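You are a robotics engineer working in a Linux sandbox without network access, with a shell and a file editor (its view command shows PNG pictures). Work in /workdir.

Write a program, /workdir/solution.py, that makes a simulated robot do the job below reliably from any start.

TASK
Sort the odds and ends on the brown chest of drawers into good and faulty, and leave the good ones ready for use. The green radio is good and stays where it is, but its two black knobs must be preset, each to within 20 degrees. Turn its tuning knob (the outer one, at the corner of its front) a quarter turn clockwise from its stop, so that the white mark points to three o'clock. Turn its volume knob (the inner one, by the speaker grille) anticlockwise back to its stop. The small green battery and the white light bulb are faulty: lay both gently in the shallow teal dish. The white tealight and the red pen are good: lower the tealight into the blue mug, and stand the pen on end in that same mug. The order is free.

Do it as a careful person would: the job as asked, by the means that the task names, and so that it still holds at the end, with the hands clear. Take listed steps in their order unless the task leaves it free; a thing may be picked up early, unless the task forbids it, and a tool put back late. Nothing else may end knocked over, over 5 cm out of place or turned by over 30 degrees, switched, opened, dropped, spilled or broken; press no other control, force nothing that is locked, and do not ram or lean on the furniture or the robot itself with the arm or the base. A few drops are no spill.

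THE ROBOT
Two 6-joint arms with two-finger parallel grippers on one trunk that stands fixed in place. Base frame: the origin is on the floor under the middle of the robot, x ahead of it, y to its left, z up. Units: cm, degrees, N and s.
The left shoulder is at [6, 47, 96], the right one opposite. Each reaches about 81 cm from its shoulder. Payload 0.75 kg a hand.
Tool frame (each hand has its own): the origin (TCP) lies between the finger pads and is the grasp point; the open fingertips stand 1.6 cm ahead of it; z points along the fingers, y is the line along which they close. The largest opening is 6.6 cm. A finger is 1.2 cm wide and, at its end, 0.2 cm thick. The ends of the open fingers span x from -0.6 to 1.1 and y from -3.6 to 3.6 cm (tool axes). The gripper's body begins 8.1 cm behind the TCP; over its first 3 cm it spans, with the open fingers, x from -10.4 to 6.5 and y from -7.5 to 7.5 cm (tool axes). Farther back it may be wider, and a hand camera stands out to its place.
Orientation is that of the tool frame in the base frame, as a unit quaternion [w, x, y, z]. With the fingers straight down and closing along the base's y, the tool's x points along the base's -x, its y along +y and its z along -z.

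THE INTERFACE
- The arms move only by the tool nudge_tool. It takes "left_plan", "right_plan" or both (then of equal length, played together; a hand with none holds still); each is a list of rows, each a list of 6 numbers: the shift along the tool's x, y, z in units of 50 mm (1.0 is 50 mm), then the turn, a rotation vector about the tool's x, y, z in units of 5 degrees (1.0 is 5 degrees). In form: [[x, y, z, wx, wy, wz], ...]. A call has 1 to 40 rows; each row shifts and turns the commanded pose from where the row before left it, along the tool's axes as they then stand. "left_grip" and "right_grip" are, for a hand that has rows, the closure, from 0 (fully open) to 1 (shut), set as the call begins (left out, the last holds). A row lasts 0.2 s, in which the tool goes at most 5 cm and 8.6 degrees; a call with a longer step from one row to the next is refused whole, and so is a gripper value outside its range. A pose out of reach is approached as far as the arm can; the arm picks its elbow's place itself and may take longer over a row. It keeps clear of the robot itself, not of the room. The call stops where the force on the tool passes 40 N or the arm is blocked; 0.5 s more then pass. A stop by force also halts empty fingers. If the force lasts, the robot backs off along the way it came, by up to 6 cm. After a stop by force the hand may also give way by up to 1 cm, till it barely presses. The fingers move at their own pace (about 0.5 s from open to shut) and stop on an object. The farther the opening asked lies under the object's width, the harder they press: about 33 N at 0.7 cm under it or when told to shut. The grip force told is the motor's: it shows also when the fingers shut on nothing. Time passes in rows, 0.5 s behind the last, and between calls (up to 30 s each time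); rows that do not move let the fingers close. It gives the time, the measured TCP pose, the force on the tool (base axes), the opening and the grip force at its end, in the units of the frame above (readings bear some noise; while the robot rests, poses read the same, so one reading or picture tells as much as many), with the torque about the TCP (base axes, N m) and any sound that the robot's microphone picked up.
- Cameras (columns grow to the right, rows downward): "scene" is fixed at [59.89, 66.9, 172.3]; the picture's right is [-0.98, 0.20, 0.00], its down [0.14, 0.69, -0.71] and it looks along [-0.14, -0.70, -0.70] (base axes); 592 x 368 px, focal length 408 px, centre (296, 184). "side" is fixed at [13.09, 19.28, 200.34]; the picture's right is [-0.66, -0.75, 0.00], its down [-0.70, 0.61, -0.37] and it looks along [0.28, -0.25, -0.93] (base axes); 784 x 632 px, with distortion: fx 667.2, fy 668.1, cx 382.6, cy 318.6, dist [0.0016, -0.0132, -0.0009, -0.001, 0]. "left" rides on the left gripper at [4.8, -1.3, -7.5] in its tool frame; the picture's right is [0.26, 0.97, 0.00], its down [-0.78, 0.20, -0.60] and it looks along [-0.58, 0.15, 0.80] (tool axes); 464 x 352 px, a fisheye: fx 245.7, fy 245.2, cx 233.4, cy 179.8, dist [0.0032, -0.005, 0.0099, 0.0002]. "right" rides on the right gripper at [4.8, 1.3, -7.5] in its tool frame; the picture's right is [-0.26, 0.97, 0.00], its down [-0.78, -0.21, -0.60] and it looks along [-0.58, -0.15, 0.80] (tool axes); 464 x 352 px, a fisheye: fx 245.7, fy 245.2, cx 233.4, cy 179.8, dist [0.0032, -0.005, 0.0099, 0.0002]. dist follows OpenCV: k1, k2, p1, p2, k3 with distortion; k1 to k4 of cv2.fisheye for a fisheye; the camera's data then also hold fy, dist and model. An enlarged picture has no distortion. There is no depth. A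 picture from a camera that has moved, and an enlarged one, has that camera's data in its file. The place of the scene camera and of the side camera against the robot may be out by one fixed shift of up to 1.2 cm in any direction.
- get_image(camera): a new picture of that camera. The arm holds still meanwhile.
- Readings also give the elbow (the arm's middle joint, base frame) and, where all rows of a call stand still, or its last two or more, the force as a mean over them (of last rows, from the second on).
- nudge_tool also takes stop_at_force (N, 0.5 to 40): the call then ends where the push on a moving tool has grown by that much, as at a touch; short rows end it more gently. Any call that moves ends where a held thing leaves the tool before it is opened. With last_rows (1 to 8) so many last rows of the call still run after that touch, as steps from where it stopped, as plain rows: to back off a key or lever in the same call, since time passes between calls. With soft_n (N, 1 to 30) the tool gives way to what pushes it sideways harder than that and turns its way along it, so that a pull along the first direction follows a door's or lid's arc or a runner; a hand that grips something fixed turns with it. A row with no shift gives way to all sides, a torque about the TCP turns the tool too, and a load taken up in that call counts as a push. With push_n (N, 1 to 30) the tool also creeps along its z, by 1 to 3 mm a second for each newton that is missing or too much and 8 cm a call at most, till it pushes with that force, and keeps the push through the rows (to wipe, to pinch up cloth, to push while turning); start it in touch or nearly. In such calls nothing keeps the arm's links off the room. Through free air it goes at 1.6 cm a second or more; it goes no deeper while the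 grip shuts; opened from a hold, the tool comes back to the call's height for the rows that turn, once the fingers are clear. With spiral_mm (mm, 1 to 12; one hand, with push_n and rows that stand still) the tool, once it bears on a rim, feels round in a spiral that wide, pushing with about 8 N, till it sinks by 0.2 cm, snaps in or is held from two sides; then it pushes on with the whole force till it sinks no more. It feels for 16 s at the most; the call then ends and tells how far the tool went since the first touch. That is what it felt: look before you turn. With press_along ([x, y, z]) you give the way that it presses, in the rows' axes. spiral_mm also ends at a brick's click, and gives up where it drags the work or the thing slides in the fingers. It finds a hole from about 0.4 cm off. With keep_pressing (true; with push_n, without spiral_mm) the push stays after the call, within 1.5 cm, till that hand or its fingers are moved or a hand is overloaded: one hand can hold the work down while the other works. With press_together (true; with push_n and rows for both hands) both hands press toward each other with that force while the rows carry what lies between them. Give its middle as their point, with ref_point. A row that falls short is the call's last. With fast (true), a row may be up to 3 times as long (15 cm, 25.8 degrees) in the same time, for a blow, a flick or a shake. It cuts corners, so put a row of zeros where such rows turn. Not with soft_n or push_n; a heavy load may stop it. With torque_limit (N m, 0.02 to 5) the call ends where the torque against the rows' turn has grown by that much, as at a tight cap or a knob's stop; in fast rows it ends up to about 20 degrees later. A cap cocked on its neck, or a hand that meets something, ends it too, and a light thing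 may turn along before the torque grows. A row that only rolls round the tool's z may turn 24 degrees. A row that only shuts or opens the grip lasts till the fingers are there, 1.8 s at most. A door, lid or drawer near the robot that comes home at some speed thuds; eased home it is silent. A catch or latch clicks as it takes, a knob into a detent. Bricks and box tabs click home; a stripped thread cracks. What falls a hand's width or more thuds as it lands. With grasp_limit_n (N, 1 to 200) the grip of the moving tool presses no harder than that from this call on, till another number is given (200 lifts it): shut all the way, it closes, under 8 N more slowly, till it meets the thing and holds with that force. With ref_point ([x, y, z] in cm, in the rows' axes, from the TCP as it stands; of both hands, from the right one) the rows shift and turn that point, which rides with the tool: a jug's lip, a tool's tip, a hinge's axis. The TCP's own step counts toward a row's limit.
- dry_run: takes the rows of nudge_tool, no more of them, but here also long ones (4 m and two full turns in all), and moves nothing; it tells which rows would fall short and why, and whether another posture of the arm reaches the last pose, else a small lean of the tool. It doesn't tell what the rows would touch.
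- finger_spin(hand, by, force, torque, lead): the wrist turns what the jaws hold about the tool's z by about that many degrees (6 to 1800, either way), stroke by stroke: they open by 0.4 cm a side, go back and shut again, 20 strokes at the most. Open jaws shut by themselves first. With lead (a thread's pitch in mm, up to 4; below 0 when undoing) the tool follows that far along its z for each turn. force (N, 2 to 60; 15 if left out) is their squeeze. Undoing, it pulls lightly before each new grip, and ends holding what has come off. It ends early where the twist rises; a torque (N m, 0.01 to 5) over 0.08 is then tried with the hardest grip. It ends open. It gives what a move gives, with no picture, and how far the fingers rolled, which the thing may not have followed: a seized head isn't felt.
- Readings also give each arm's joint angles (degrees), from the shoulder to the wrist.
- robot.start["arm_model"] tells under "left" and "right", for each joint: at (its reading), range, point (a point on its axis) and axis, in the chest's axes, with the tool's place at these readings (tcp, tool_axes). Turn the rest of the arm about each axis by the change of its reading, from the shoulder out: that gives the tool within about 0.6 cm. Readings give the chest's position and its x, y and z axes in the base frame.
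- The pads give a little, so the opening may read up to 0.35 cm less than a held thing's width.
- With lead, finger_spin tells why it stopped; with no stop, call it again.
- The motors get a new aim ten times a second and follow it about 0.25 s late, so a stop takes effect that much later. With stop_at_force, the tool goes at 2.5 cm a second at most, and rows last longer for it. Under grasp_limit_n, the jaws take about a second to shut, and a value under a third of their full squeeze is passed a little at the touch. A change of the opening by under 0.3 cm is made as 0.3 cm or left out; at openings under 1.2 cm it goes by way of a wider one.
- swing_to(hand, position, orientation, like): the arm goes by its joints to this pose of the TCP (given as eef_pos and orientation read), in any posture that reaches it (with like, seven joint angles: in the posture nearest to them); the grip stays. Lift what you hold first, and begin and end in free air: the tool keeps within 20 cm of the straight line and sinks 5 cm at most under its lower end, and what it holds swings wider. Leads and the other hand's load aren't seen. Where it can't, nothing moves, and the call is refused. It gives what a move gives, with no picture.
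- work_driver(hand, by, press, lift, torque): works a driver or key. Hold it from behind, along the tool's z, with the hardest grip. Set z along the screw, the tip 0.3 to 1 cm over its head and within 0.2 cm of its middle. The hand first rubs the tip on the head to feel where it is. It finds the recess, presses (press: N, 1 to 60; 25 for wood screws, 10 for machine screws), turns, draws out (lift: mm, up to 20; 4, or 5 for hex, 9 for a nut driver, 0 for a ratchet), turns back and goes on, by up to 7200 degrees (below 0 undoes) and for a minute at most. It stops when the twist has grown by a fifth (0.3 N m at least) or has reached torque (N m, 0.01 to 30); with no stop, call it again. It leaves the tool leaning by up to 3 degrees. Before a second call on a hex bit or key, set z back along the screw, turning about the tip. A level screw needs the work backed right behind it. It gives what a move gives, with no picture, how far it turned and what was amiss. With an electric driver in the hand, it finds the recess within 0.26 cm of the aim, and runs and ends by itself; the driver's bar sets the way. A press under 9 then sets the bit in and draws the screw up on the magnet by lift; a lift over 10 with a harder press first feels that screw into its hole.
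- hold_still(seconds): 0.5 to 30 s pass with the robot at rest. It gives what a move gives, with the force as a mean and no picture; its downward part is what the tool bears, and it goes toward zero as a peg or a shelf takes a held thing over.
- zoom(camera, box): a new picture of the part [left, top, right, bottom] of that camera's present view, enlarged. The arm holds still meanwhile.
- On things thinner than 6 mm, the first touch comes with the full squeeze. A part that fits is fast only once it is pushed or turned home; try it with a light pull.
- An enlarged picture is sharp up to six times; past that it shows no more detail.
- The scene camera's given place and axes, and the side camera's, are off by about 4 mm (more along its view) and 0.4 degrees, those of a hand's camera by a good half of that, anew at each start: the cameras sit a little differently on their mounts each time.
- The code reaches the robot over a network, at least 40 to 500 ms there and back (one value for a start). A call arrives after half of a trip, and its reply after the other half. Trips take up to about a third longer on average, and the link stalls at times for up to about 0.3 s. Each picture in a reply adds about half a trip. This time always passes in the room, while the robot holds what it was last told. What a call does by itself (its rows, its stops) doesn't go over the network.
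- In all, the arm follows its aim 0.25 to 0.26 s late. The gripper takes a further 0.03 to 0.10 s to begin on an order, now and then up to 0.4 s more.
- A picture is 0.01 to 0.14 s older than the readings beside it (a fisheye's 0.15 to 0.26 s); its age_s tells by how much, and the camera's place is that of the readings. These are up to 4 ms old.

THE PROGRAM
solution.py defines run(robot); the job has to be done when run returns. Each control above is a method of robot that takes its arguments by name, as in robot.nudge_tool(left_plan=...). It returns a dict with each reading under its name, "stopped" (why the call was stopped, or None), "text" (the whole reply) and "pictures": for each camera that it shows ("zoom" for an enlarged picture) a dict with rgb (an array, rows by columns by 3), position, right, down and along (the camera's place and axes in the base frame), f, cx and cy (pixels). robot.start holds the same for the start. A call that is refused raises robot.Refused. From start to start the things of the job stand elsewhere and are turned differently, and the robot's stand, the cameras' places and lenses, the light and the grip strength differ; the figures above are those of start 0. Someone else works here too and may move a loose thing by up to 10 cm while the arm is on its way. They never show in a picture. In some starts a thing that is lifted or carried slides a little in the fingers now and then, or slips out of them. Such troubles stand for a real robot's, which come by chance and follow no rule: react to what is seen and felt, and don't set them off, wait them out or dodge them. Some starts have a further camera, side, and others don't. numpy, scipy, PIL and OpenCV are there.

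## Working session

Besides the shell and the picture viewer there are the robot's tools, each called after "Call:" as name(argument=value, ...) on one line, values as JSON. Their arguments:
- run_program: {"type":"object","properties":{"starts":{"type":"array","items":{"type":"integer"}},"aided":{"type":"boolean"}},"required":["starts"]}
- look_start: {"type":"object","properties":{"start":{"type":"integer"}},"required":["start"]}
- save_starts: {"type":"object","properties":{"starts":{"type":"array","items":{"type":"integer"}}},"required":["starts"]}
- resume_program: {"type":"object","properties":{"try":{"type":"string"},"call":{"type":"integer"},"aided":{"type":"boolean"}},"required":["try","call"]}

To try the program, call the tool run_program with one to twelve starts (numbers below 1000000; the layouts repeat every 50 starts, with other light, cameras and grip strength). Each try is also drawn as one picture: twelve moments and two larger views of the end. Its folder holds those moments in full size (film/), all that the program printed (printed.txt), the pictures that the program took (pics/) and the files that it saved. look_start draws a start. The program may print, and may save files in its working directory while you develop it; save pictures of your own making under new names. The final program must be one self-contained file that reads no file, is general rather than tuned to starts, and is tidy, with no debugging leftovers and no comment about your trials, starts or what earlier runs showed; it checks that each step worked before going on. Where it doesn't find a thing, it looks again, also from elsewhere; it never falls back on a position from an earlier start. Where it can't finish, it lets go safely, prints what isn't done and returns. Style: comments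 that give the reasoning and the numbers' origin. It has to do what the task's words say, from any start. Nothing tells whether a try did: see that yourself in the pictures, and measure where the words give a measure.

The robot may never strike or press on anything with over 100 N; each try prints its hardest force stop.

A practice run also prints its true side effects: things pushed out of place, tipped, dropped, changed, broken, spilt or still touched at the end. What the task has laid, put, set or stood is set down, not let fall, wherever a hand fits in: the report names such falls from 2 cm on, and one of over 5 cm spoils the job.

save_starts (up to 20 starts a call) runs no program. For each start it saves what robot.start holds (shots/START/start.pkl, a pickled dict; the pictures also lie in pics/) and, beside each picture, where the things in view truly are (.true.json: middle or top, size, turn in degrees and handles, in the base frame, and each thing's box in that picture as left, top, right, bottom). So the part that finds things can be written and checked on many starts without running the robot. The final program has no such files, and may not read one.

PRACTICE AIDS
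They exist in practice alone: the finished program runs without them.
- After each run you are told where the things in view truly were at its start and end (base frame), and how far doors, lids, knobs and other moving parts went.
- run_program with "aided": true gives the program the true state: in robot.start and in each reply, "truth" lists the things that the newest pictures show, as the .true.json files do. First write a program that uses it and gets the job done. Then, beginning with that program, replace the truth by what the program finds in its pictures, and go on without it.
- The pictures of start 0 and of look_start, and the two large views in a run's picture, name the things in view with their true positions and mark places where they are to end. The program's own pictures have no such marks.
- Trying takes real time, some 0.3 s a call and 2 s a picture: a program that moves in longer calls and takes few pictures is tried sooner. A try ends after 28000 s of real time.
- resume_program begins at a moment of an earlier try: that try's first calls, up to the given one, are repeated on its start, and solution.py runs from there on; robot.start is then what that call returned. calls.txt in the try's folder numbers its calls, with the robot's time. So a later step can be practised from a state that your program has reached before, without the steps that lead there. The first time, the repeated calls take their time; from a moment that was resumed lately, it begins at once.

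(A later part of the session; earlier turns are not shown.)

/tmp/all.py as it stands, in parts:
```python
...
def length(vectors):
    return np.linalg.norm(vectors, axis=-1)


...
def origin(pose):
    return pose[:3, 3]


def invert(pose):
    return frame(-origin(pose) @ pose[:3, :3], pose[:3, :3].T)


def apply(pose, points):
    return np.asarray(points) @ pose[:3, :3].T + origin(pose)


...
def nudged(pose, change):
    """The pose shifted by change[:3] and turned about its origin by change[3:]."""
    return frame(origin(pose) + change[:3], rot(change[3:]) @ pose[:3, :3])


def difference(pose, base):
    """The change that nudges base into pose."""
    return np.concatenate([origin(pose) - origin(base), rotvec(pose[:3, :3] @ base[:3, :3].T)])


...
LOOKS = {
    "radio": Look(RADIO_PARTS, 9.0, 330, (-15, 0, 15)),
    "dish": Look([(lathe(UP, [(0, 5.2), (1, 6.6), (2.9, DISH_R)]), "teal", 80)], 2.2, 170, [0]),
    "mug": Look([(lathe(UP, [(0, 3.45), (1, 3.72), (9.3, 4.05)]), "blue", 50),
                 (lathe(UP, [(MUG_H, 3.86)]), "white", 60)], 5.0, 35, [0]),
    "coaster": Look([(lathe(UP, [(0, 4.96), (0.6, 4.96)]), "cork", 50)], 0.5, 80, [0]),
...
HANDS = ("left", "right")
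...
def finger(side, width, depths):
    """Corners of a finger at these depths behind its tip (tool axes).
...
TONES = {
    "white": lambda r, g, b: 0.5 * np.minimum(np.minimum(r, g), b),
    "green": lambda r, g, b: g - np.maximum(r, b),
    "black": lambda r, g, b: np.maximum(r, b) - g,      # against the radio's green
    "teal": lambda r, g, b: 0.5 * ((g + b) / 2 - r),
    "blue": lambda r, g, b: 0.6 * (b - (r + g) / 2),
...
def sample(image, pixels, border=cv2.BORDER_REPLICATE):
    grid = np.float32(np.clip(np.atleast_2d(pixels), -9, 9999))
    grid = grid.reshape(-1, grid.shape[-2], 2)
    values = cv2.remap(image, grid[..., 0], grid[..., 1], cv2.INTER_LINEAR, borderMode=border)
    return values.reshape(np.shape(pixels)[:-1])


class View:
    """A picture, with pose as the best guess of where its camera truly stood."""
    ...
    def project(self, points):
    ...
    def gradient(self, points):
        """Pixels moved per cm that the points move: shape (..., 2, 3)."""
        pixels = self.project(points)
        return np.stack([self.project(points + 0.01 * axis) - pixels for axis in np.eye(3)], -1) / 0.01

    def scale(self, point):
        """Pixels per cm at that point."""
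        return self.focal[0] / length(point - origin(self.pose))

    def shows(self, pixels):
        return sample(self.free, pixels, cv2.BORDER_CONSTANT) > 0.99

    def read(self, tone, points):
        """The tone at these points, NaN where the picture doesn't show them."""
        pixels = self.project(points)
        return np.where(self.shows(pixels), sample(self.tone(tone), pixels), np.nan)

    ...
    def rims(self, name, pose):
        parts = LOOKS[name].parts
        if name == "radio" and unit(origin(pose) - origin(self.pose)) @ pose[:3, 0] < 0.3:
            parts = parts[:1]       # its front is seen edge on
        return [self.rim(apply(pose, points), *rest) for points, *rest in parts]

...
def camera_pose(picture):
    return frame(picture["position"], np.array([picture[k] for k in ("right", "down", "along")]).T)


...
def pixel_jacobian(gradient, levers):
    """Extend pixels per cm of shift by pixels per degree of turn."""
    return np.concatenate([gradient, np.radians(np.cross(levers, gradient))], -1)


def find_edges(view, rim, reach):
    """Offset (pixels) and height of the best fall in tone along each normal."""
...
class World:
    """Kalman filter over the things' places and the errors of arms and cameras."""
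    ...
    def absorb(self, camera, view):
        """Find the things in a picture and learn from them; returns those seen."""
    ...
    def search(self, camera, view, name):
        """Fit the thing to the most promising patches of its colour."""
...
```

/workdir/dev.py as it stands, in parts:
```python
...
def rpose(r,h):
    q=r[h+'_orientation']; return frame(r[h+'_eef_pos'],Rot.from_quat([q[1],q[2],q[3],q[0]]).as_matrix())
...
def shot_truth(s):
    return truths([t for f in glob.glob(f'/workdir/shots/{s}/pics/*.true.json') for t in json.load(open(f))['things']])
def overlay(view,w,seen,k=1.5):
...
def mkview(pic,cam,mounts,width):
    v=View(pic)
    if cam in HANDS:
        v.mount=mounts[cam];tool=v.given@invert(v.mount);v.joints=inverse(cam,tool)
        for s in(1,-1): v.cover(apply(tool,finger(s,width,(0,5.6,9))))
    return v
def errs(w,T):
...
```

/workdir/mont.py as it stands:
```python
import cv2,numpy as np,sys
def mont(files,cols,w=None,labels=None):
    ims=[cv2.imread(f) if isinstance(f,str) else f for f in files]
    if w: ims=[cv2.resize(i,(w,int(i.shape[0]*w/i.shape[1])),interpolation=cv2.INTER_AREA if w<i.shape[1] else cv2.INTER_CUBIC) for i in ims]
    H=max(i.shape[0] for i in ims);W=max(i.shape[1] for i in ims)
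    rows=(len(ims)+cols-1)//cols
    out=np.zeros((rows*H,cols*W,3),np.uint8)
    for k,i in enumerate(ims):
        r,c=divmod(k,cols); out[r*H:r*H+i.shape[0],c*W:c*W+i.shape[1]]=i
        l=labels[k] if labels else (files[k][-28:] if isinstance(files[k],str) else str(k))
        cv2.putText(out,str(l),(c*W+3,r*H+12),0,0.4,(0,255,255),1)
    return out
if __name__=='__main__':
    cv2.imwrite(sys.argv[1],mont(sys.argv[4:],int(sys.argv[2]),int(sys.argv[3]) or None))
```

View /workdir/v/a.png

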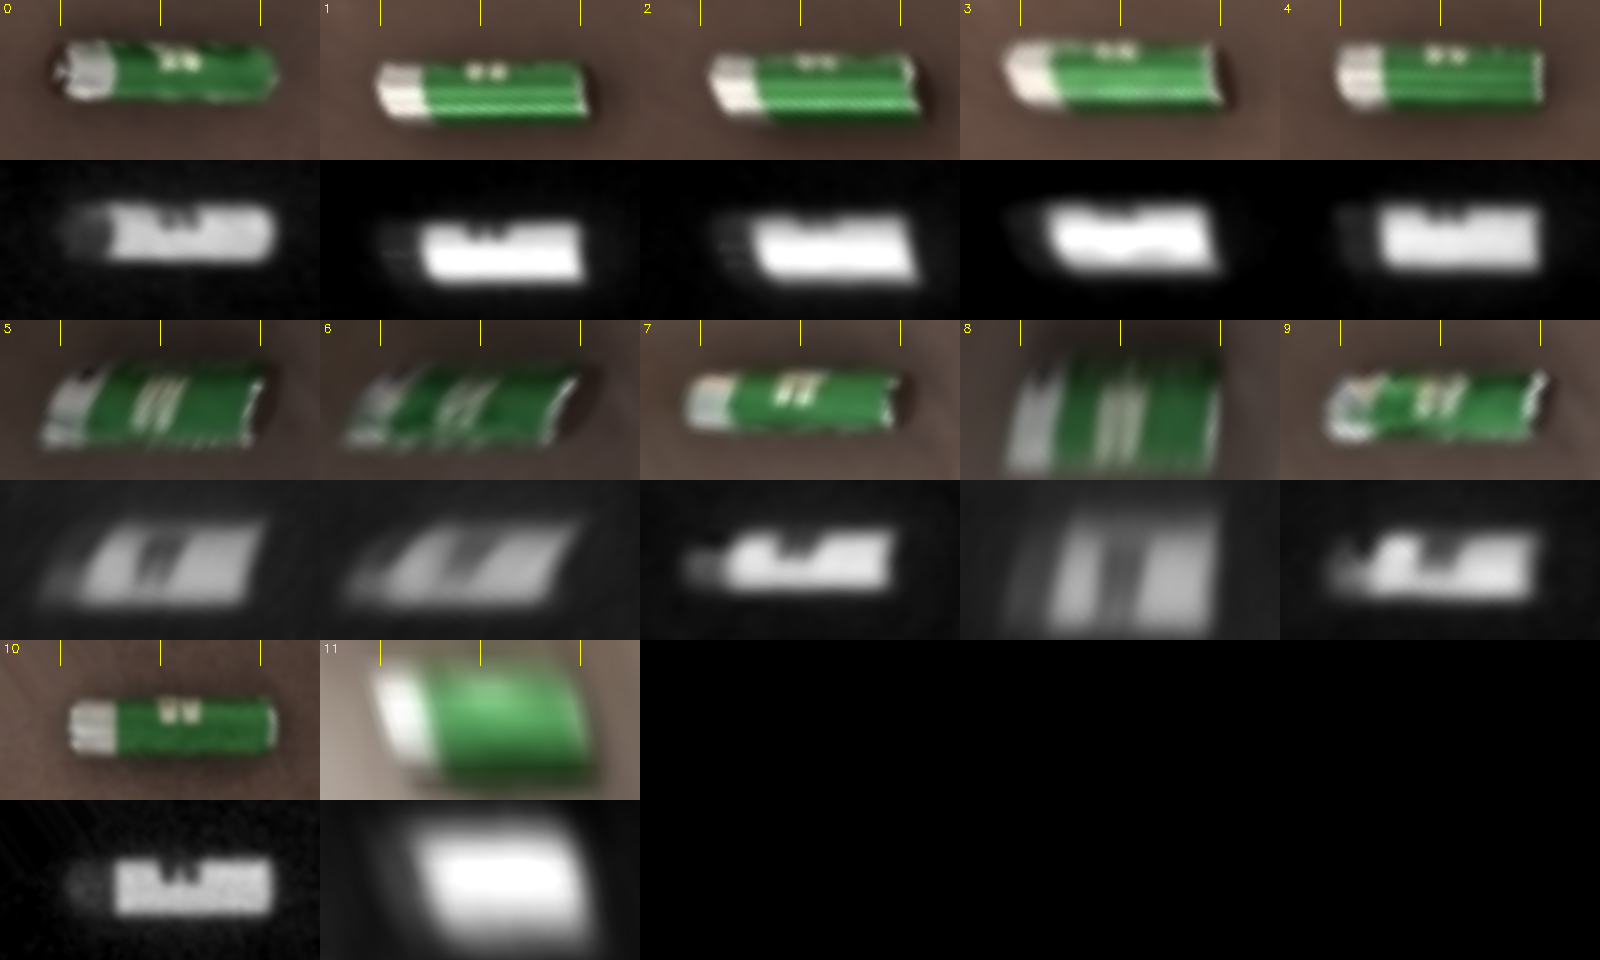

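```bash
cd /workdir && cat > tv6.py <<'EOF'
exec(open('dev.py').read())
R=[]
def brown(view,name,pose):
    rim=view.rims(name,pose)[0];px=rim.pixels+rim.normals*(1.5+0.8*view.scale(origin(pose)))
    r,g,b=(sample(c,px) for c in view.channels);ok=view.shows(px)
    return ((r>1.06*g)&(r>1.04*b)&(r<1.7*g))[ok].mean() if ok.any() else 0
def probe(w,cam,v,T,tag):
    for name in LOOKS:
        if name not in T: continue
        for g,f in w.search(cam,v,name):
            if f.shown>.5 and f.match>.5:
                d=length(origin(f.pose)[:2]-T[name][:2]);R.append((name,d<2.5,f.shown,f.match,f.contrast,f.surprise,brown(v,name,f.pose),v.scale(origin(f.pose)),d,tag))
part=int(sys.argv[1])
if part==0:
  for s in range(20):
    st=pickle.load(open(f'shots/{s}/start.pkl','rb'));T=shot_truth(s);w=World()
    mounts={h:invert(rpose(st,h))@camera_pose(st['pictures'][h]) for h in HANDS}
    for cam in('side','scene','left','right'):
        v=mkview(st['pictures'][cam],cam,mounts,6.6);w.absorb(cam,v);probe(w,cam,v,T,(s,cam))
else:
  for s in(1,4,7):
    L=pickle.load(open(f'runs/004_start{s}/log.pkl','rb'));st=L[0][3];T=shot_truth(s);w=World()
    mounts={h:invert(rpose(st,h))@camera_pose(st['pictures'][h]) for h in HANDS}
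    for i,(n,tag,a,r) in enumerate(L):
        if n=='get_image':
            cam=a['camera'];v=mkview(r['pictures'][cam],cam,mounts,6.6);w.absorb(cam,v);probe(w,cam,v,T,(s,i))
pickle.dump(R,open(f'/tmp/R{part}.pkl','wb'))
EOF
python3 tv6.py 0 & python3 tv6.py 1; wait; python3 - <<'EOF'
import pickle,numpy as np
np.set_printoptions(suppress=True,linewidth=200,precision=2)
R=pickle.load(open('/tmp/R0.pkl','rb'))+pickle.load(open('/tmp/R1.pkl','rb'))
for n in dict.fromkeys(r[0] for r in R):
    A=np.array([r[2:8] for r in R if r[0]==n and r[1]],float);print(n,len(A),'p5',np.percentile(A,5,axis=0),'p25',np.percentile(A,25,axis=0),'med',np.median(A,0))
    F=sorted([r for r in R if r[0]==n and not r[1] and r[3]>.62 and r[5]<14],key=lambda r:-r[3]-r[6]);print('   false',len(F))
    for r in F[:7]:print('      ',np.array(r[2:9],float),r[9])
EOF
```

```text
radio 152 p5 [ 0.6   0.62 21.96  0.04  0.44  3.32] p25 [ 0.79  0.82 24.33  0.16  0.51  3.98] med [ 1.    0.94 27.59  0.75  0.71  5.13]
   false 0
dish 153 p5 [ 0.66  0.92 19.06  0.01  0.53  3.07] p25 [ 0.78  0.97 26.33  0.07  0.66  4.09] med [ 1.    1.   32.08  0.13  0.94  5.05]
   false 0
mug 163 p5 [ 0.63  0.54 28.74  0.15  0.38  3.38] p25 [ 0.91  0.77 31.34  0.36  0.7   4.39] med [ 1.    0.86 34.96  0.8   0.85  4.99]
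   false 0
coaster 82 p5 [ 0.56  0.78 39.52  0.01  0.7   3.26] p25 [ 0.72  1.   44.34  0.06  0.92  4.24] med [ 1.    1.   48.36  0.12  1.    5.33]
   false 10
       [ 1.    0.68 44.23  0.13  0.42  2.68 13.87] (7, 1)
       [ 0.92  0.63 23.36  0.04  0.45  4.29 11.79] (1, 'left')
       [ 0.74  0.62 51.74  0.05  0.44  4.73 13.17] (9, 'left')
       [ 0.66  0.64 51.39  0.05  0.39  4.64 13.73] (2, 'left')
       [ 0.76  0.63 52.43  0.02  0.31  4.71 12.98] (10, 'left')
       [ 0.68  0.71 50.43  0.04  0.21  4.73 16.16] (18, 'left')
       [ 0.7   0.69 45.97  0.04  0.12  4.77 15.3 ] (19, 'left')
bulb 181 p5 [ 0.63  0.55 27.54  0.05  0.4   2.96] p25 [ 1.    0.77 43.45  0.14  0.56  3.66] med [ 1.    0.95 51.36  0.22  0.82  4.97]
   false 15
       [ 0.63  0.84 26.76  0.1   1.    7.55 67.26] (7, 26)
       [ 0.85  0.65 22.19  0.26  0.89  8.85 55.28] (1, 35)
       [ 1.    0.65 29.54  0.23  0.65  2.91  2.76] (0, 'scene')
       [ 1.    0.63 58.22  0.26  0.53  5.03 77.86] (7, 'left')
       [ 1.    0.63 63.35  0.29  0.42  5.04 72.37] (5, 'left')
       [ 0.63  0.66 49.13  0.39  0.39  3.23 81.38] (7, 80)
       [ 0.62  0.65 49.85  0.12  0.38  3.21 81.58] (7, 80)
tealight 108 p5 [ 0.66  1.   46.22  0.    1.    3.39] p25 [ 1.    1.   52.35  0.    1.    4.81] med [ 1.    1.   56.79  0.01  1.    6.1 ]
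   false 40
       [ 1.    0.72 20.72  0.16  0.62  3.12 48.48] (7, 64)
       [ 0.6   0.67 39.7   0.01  0.68  5.92 36.44] (7, 29)
       [ 1.    0.75 57.17  0.01  0.53  2.68 35.19] (7, 'scene')
       [ 1.    0.65 23.88  0.11  0.62  3.2  42.52] (7, 80)
       [ 0.57  0.74 36.02  0.07  0.48  6.17 37.2 ] (7, 52)
       [ 1.    0.72 58.28  0.01  0.47  2.69 35.  ] (7, 1)
       [ 1.    0.75 56.83  0.01  0.45  2.69 35.2 ] (7, 5)
pen 160 p5 [ 0.78  0.77 20.32  0.02  0.95  3.57] p25 [ 1.    0.95 25.83  0.04  0.98  4.3 ] med [ 1.    1.   33.08  0.06  0.98  5.69]
   false 7
       [ 1.    0.87 15.2   0.05  0.45  3.82 55.94] (1, 29)
       [ 1.    0.65 21.45  0.23  0.52  6.15 70.82] (1, 80)
       [ 0.55  0.85 29.61  0.03  0.22  2.94 46.83] (7, 80)
       [ 1.    0.88 11.77  0.05  0.    4.26 47.45] (1, 29)
       [ 0.52  0.84 29.36  0.09  0.    4.54 56.23] (1, 42)
       [ 0.52  0.81 26.58  0.1   0.    4.74 62.71] (7, 93)
       [ 1.    0.63 17.41  0.1   0.    6.31 62.05] (7, 77)
battery 95 p5 [ 0.74  0.75 24.2   0.01  0.9   3.37] p25 [ 1.    0.82 30.81  0.01  0.93  4.05] med [ 1.    0.85 34.79  0.03  1.    5.79]
   false 14
       [ 0.53  1.   27.77  0.04  0.91  5.04 12.86] (17, 'left')
       [ 0.93  0.84 24.44  0.03  0.91  5.37 24.36] (8, 'left')
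       [ 0.93  0.84 24.38  0.02  0.91  5.37 24.36] (8, 'left')
       [ 0.97  0.77 27.52  0.01  0.91  5.27 15.27] (19, 'left')
       [ 1.    0.75 28.64  0.05  0.88  5.35 17.98] (3, 'left')
       [ 1.    0.75 29.17  0.09  0.88  5.38 11.64] (12, 'left')
       [ 0.8   0.66 27.25  0.1   0.97  5.17 11.32] (17, 'left')
```

```bash
cd /workdir && cat > tv7.py <<'EOF'
exec(open('dev.py').read())
ims=[]
for s in (8,17,19,3):
    st=pickle.load(open(f'shots/{s}/start.pkl','rb'));T=shot_truth(s);w=World()
    mounts={h:invert(rpose(st,h))@camera_pose(st['pictures'][h]) for h in HANDS}
    for cam in('side','scene','left'):
        v=mkview(st['pictures'][cam],cam,mounts,6.6);seen=w.absorb(cam,v);print(s,cam,errs(w,T))
    ims.append(overlay(v,w,seen,1.5))
cv2.imwrite('v/a.png',mont(ims,2))
EOF
python3 tv7.py
```

```text
8 side radi -0.3 0.2 -0 | dish -1.0 0.4 | mug -1.0 0.1 -4 | coas -1.0 0.2 | bulb -0.8 0.4 0 | teal -0.9 0.3 | pen -1.0 0.1 -1 | batt -0.6 0.9 0
8 scene radi -0.4 0.5 0 | dish -0.9 0.6 | mug -1.0 0.4 -4 | coas -0.9 0.4 | bulb -0.8 0.6 0 | teal -0.9 0.5 | pen -0.9 0.3 -1 | batt -0.6 1.1 -0
8 left radi -0.1 0.3 0 | dish -0.5 0.5 | mug -0.6 0.3 -4 | coas -0.6 0.3 | bulb -0.4 0.4 0 | teal -0.5 0.3 | pen -0.6 0.1 -1 | batt -21.5 -11.5 41
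17 side radi 0.2 -0.5 -0 | dish -1.0 -0.5 | mug -0.9 -0.7 -3 | coas -0.9 -0.6 | bulb -1.0 -0.5 2 | teal -0.9 -0.5 | pen --- | batt -0.9 -1.0 1
17 scene radi 0.0 -0.4 -0 | dish -0.9 -0.4 | mug -0.8 -0.6 -3 | coas -0.7 -0.5 | bulb -0.9 -0.4 2 | teal -0.8 -0.4 | pen -0.5 -0.4 -0 | batt -0.6 -1.7 -0
17 left radi -0.1 -0.4 -0 | dish -1.0 -0.4 | mug -0.9 -0.6 -3 | coas -0.8 -0.6 | bulb -1.0 -0.4 2 | teal -0.9 -0.5 | pen -0.7 -0.5 -1 | batt -0.7 -1.6 0
19 side radi --- | dish 0.7 0.3 | mug 0.6 0.1 -6 | coas --- | bulb 0.8 0.2 2 | teal 0.7 0.2 | pen --- | batt 0.6 0.9 0
19 scene radi 1.0 0.3 0 | dish 1.0 0.4 | mug 0.9 0.2 4 | coas 0.9 0.0 | bulb 1.1 0.3 2 | teal 1.0 0.3 | pen 1.1 0.3 -0 | batt 0.9 0.9 -0
19 left radi 1.0 0.1 0 | dish 1.0 0.2 | mug 0.9 0.1 4 | coas 0.9 -0.0 | bulb 1.1 0.1 2 | teal 1.0 0.1 | pen 1.0 0.2 -1 | batt 0.9 0.8 0
3 side radi -0.3 0.6 -0 | dish -0.6 0.7 | mug -0.5 0.6 3 | coas -0.5 0.8 | bulb -0.5 0.8 2 | teal -0.5 0.7 | pen -0.4 0.7 -0 | batt -0.9 1.2 0
3 scene radi -0.4 0.5 -0 | dish -0.7 0.7 | mug -0.5 0.5 3 | coas -0.5 0.6 | bulb -0.6 0.8 1 | teal -0.5 0.6 | pen -0.4 0.5 -1 | batt -1.0 1.0 -0
3 left radi -0.4 0.3 -0 | dish -0.7 0.4 | mug -0.5 0.2 3 | coas -0.4 0.2 | bulb -0.6 0.5 1 | teal -0.4 0.3 | pen -0.3 0.2 -1 | batt -15.3 -9.9 -42
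```

View /workdir/v/a.png

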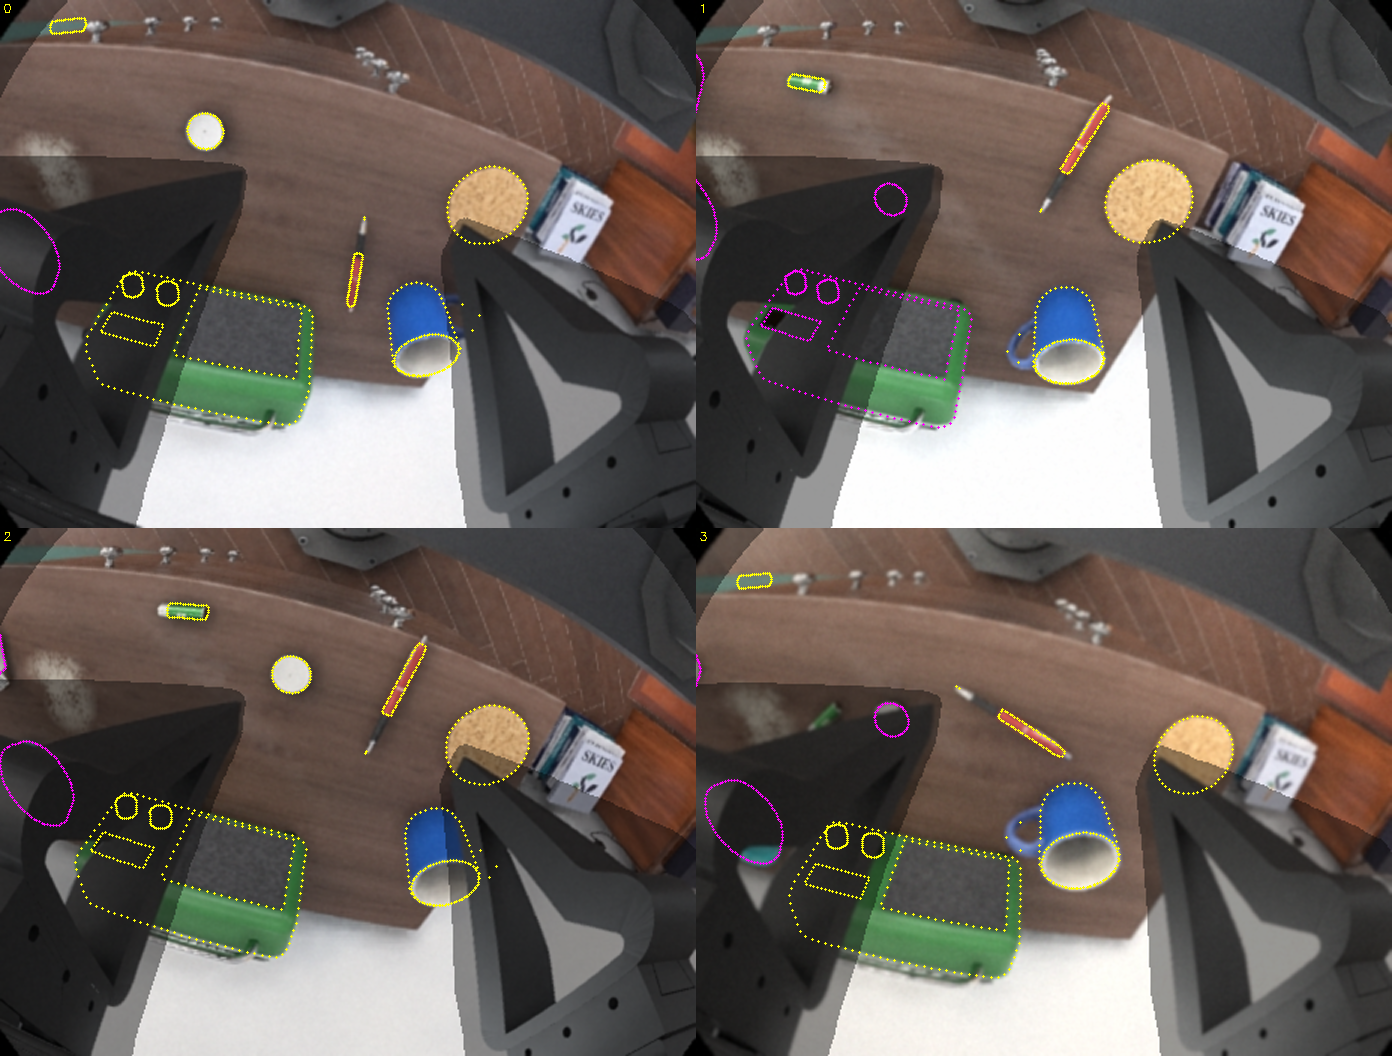

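```bash
cd /workdir && cat > tv8.py <<'EOF'
exec(open('dev.py').read())
ims=[]
for cam in HANDS:
    A=[]
    L=pickle.load(open(f'runs/004_start7/log.pkl','rb'));st=L[0][3]
    mounts={h:invert(rpose(st,h))@camera_pose(st['pictures'][h]) for h in HANDS}
    for n,tag,a,r in L:
        if n=='get_image' and a['camera']==cam: A.append(r['pictures'][cam]['rgb']);pic=r['pictures'][cam]
    M=np.percentile(np.array(A,float),80,axis=0);im=cv2.resize(np.uint8(255*(M/255)**.55)[...,::-1],None,fx=2.1,fy=2.1,interpolation=cv2.INTER_CUBIC)
    v=View(pic);v.pose=mounts[cam]
    for s in(1,-1):
        for d in (0,1,2,3,4,5.6,7):
            P=finger(s,6.6,[d])[[0,1,5,4,0]];Q=np.concatenate([np.linspace(a,b,10) for a,b in zip(P,P[1:])])
            cv2.polylines(im,[np.int32((v.project(Q)+.5)*2.1)],False,(0,255,255) if d%2 else (0,0,255),1)
    ims.append(im)
L=pickle.load(open('runs/002_start0/log.pkl','rb'))
for i,l in enumerate(L):
    if l[0]=='zoom':print(i,l[1],l[2])
ims.append(cv2.resize(np.uint8(255*(L[15][3]['pictures']['zoom']['rgb']/255)**.55)[...,::-1],None,fx=1,fy=1))
L=pickle.load(open('runs/006_start4/log.pkl','rb'))
P=[l[3]['pictures']['left']['rgb'] for l in L if l[0]=='get_image' and l[2]['camera']=='left']
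ims.append(cv2.resize(np.uint8(255*(P[-3]/255)**.6)[...,::-1],None,fx=2.1,fy=2.1,interpolation=cv2.INTER_CUBIC))
cv2.imwrite('v/a.png',mont(ims,2))
EOF
python3 tv8.py
```

```text
8 tealight {'camera': 'side', 'box': [350, 363, 430, 443]}
9 mug {'camera': 'side', 'box': [143, 328, 243, 428]}
10 knob {'camera': 'side', 'box': [291, 219, 391, 319]}
11 bulb {'camera': 'side', 'box': [492, 199, 592, 299]}
12 bulb {'camera': 'scene', 'box': [265, 97, 325, 157]}
13 pen {'camera': 'scene', 'box': [292, 236, 352, 296]}
15 hand open {'camera': 'side', 'box': [122, 297, 322, 497]}
16 hand open {'camera': 'scene', 'box': [249, 134, 409, 294]}
18 hand shut {'camera': 'side', 'box': [122, 297, 322, 497]}
20 hand rolled {'camera': 'side', 'box': [122, 297, 322, 497]}
21 hand rolled {'camera': 'scene', 'box': [249, 134, 409, 294]}
26 knobs {'camera': 'right', 'box': [130, 40, 330, 240]}
```

View /workdir/v/a.png

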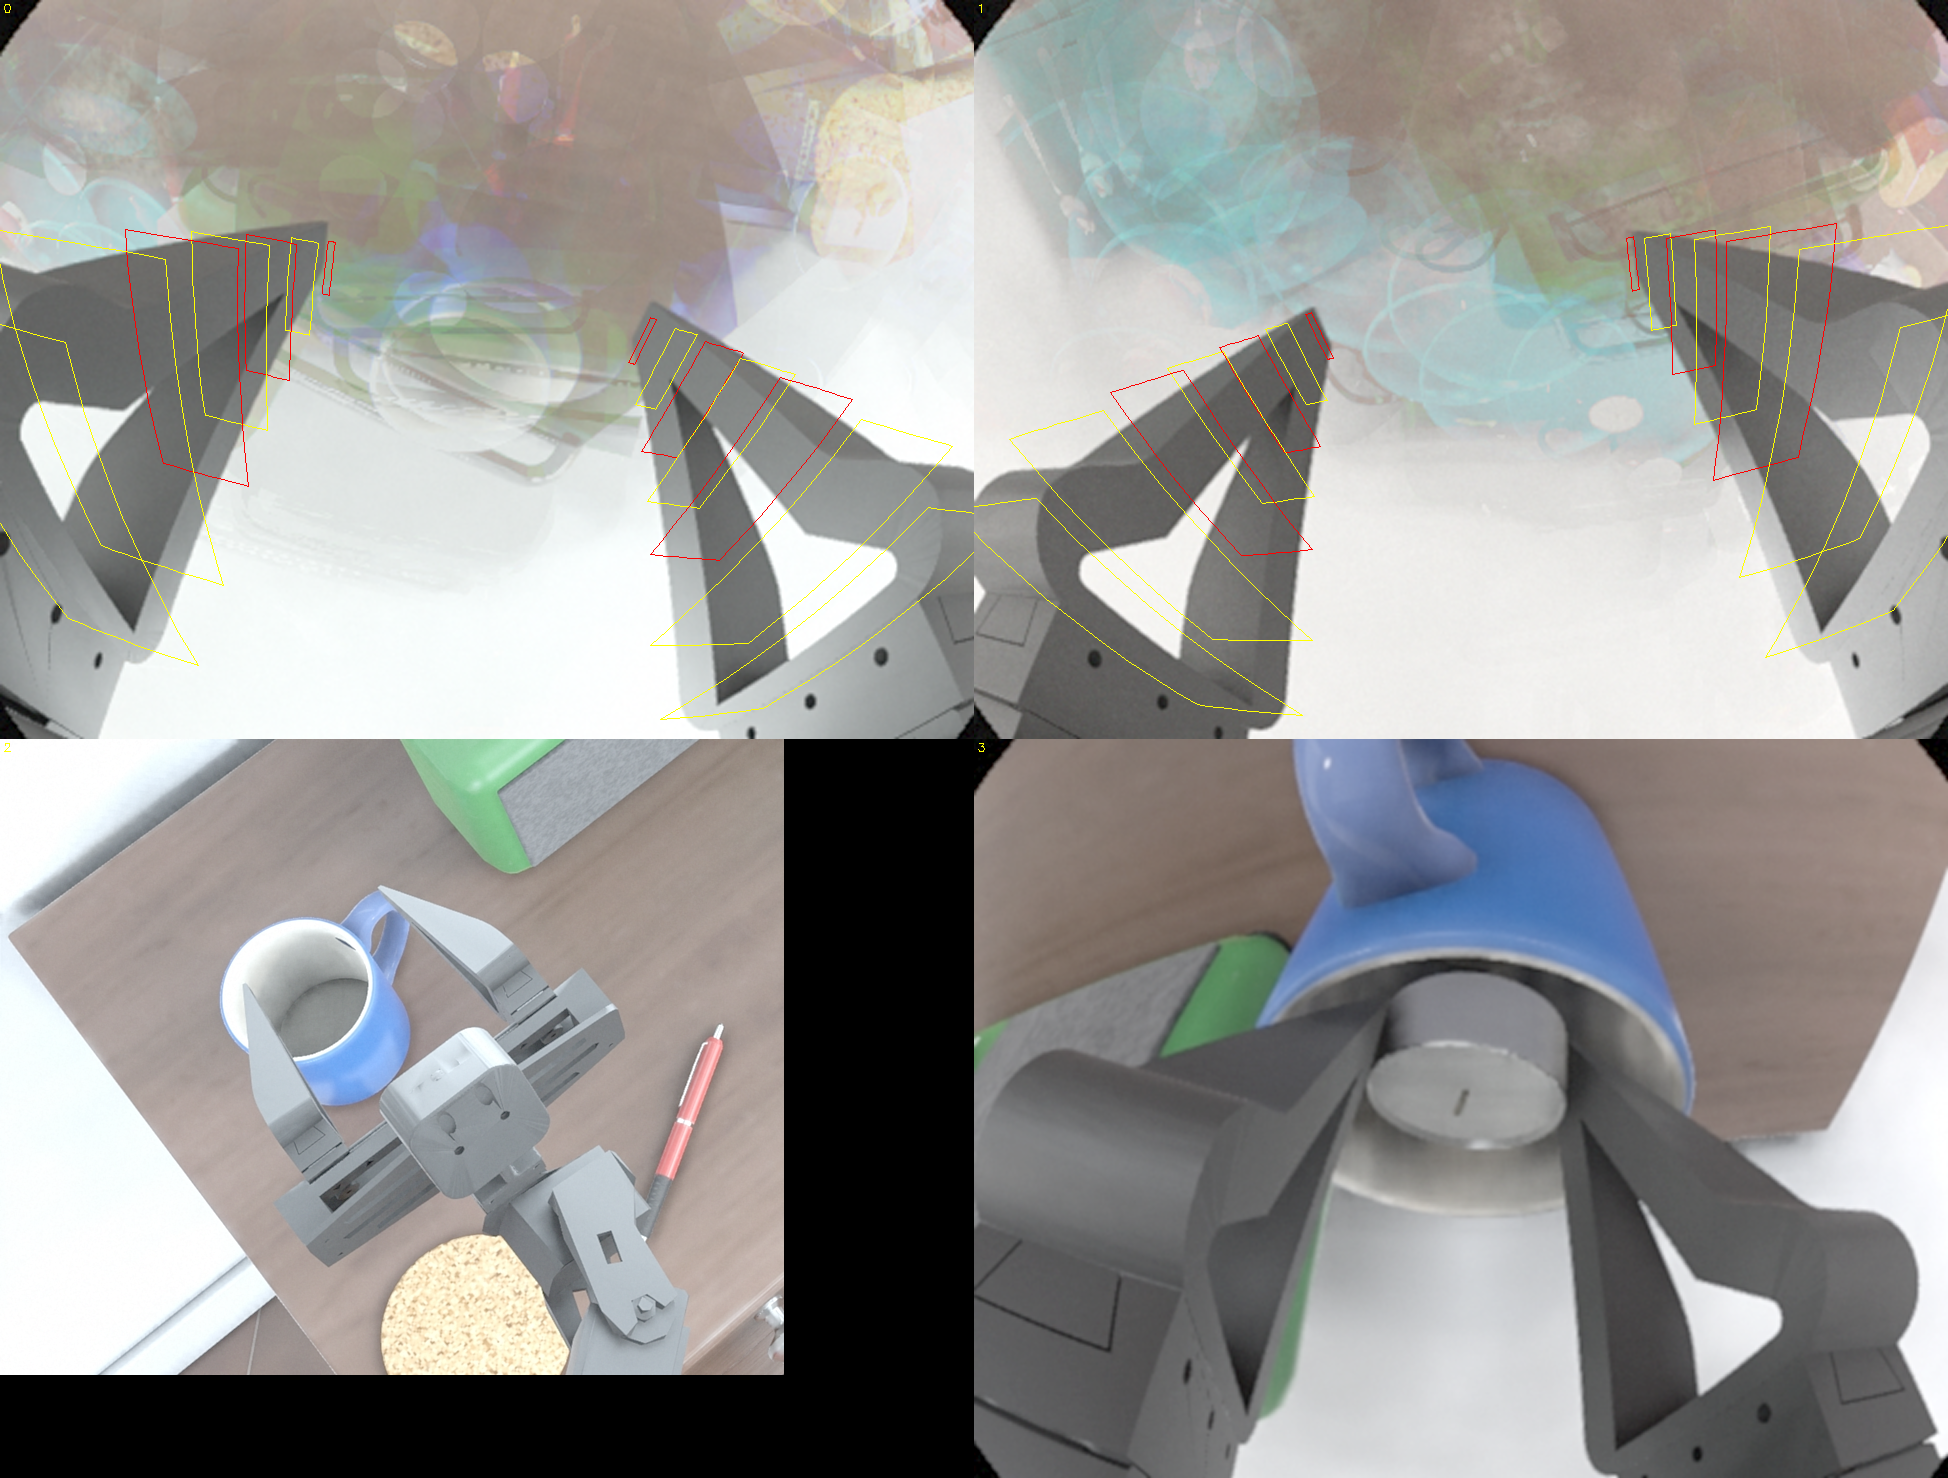

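```bash
cd /workdir && cat > tunef.py <<'EOF'
exec(open('dev.py').read())
TONES['dark']=lambda r,g,b:-45*np.log(r+8)
V=[]
for s in range(20):
    st=pickle.load(open(f'shots/{s}/start.pkl','rb'))
    for h in HANDS:
        v=View(st['pictures'][h]);v.pose=invert(rpose(st,h))@v.given;V.append([v,np.eye(4),s,h])
D=dict(x0=-.5,x1=.7,t=.15,i0=-1.9,i1=1.9,o0=-1.5,o1=1.5,yo=1.95,yi=.2);keys=list(D);x=np.array(list(D.values()));x0=x.copy();sig=np.array([.4,.4,.05,.5,.5,.7,.7,.15,.2])
def fing(x,s):
    g=dict(zip(keys,x));P=[[a,y,1.6] for a in(g['x0'],g['x1']) for y in(0,g['t'])]+[[g['i0'],g['yi'],-2.4],[g['i1'],g['yi'],-2.4],[g['o0'],g['yo'],-2.4],[g['o1'],g['yo'],-2.4]]
    P=np.array(P);P[:,1]=s*(P[:,1]+3.3);return P
for it in range(7):
    A=np.diag(sig**-2);b=(x0-x)/sig**2;G=[];reach=[12,9,6,4,3,3,3][it]
    for e in V:
        v,pose=e[:2];prior=np.diag(np.array([.2,.2,.2,.25,.25,.25])**-2)
        for k in range(3):
            Q=[];E=[];W=[];J=[];n=0
            for s in(1,-1):
                r=v.rim(apply(pose,fing(x,s)),'dark',80);off,fall,sh=find_edges(v,r,reach);ok=sh&(apply(invert(pose),r.points)[:,2]>-2.1);n+=ok.sum()
                Q.append(pixel_jacobian(np.einsum('nij,ni->nj',v.gradient(r.points),r.normals),r.points-origin(pose)));E.append(off);W.append(ok*np.clip((fall-3)/8,0,1)/(1+(off/max(1,reach/3))**2)**2/4)
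                if k==2:
                    u1=v.rim(apply(pose,fing(x,s)),'dark',1500).pixels;u1=u1[length(u1[None]-r.pixels[:,None]).argmin(1)];Jj=[]
                    for j in range(len(x)):
                        u2=v.rim(apply(pose,fing(x+.02*np.eye(len(x))[j],s)),'dark',1500).pixels;u2=u2[length(u2[None]-r.pixels[:,None]).argmin(1)];Jj.append(np.clip(((u2-u1)*r.normals).sum(1)/.02,-70,70))
                    J.append(np.array(Jj).T)
            Q,E,W=map(np.concatenate,(Q,E,W));H=np.linalg.inv(prior+Q.T@(Q*W[:,None]));gq=Q.T@(W*E)-prior@difference(pose,np.eye(4));pose=nudged(pose,H@gq)
        e[1]=pose;J=np.concatenate(J);C=J.T@(Q*W[:,None]);A+=J.T@(J*W[:,None])-C@H@C.T;b+=J.T@(W*E)-C@H@gq;G.append(((W>.05)&(abs(E)<1.3)).sum()/n)
    x=x+np.linalg.solve(A,b);print({k:round(float(a),2) for k,a in zip(keys,x)},np.percentile(G,[10,50,90]))
Dd=np.array([difference(e[1],np.eye(4)) for e in V]);print(Dd.mean(0),Dd.std(0),np.sqrt(np.diag(np.linalg.inv(A))))
ims=[]
for v,pose,s,h in V[2:14:2]+V[15:16]+V[19:20]:
    im=cv2.resize(np.uint8(255*(cv2.merge(v.channels[::-1])/255)**.6),None,fx=1.4,fy=1.4)
    for sd in(1,-1):
        for u in v.rim(apply(pose,fing(x,sd)),'dark',60).pixels:cv2.circle(im,tuple(np.int32((u+.5)*1.4)),1,(0,255,255),-1)
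    ims.append(im[100:420])
cv2.imwrite('v/a.png',mont(ims,3))
EOF
python3 tunef.py
```

```text
{'x0': -0.28, 'x1': 0.68, 't': 0.25, 'i0': -1.47, 'i1': 1.88, 'o0': -1.72, 'o1': 1.48, 'yo': 2.03, 'yi': 0.19} [0.19 0.49 0.56]
{'x0': -0.23, 'x1': 0.73, 't': 0.2, 'i0': -1.5, 'i1': 1.88, 'o0': -1.76, 'o1': 1.54, 'yo': 1.95, 'yi': 0.29} [0.64 0.77 0.89]
{'x0': -0.2, 'x1': 0.76, 't': 0.2, 'i0': -1.56, 'i1': 1.89, 'o0': -1.82, 'o1': 1.58, 'yo': 1.92, 'yi': 0.35} [0.71 0.82 0.94]
{'x0': -0.19, 'x1': 0.78, 't': 0.19, 'i0': -1.57, 'i1': 1.89, 'o0': -1.83, 'o1': 1.59, 'yo': 1.93, 'yi': 0.36} [0.72 0.8  0.94]
{'x0': -0.18, 'x1': 0.79, 't': 0.19, 'i0': -1.57, 'i1': 1.88, 'o0': -1.85, 'o1': 1.59, 'yo': 1.94, 'yi': 0.36} [0.7  0.79 0.93]
{'x0': -0.19, 'x1': 0.78, 't': 0.19, 'i0': -1.57, 'i1': 1.85, 'o0': -1.87, 'o1': 1.58, 'yo': 1.95, 'yi': 0.36} [0.69 0.78 0.93]
{'x0': -0.19, 'x1': 0.78, 't': 0.19, 'i0': -1.57, 'i1': 1.92, 'o0': -1.88, 'o1': 1.58, 'yo': 1.96, 'yi': 0.36} [0.68 0.78 0.94]
[-0.02 -0.01 -0.05  0.02  0.   -0.03] [0.21 0.13 0.14 0.05 0.02 0.09] [0.03 0.02 0.03 0.06 0.5  0.11 0.03 0.08 0.03]
```

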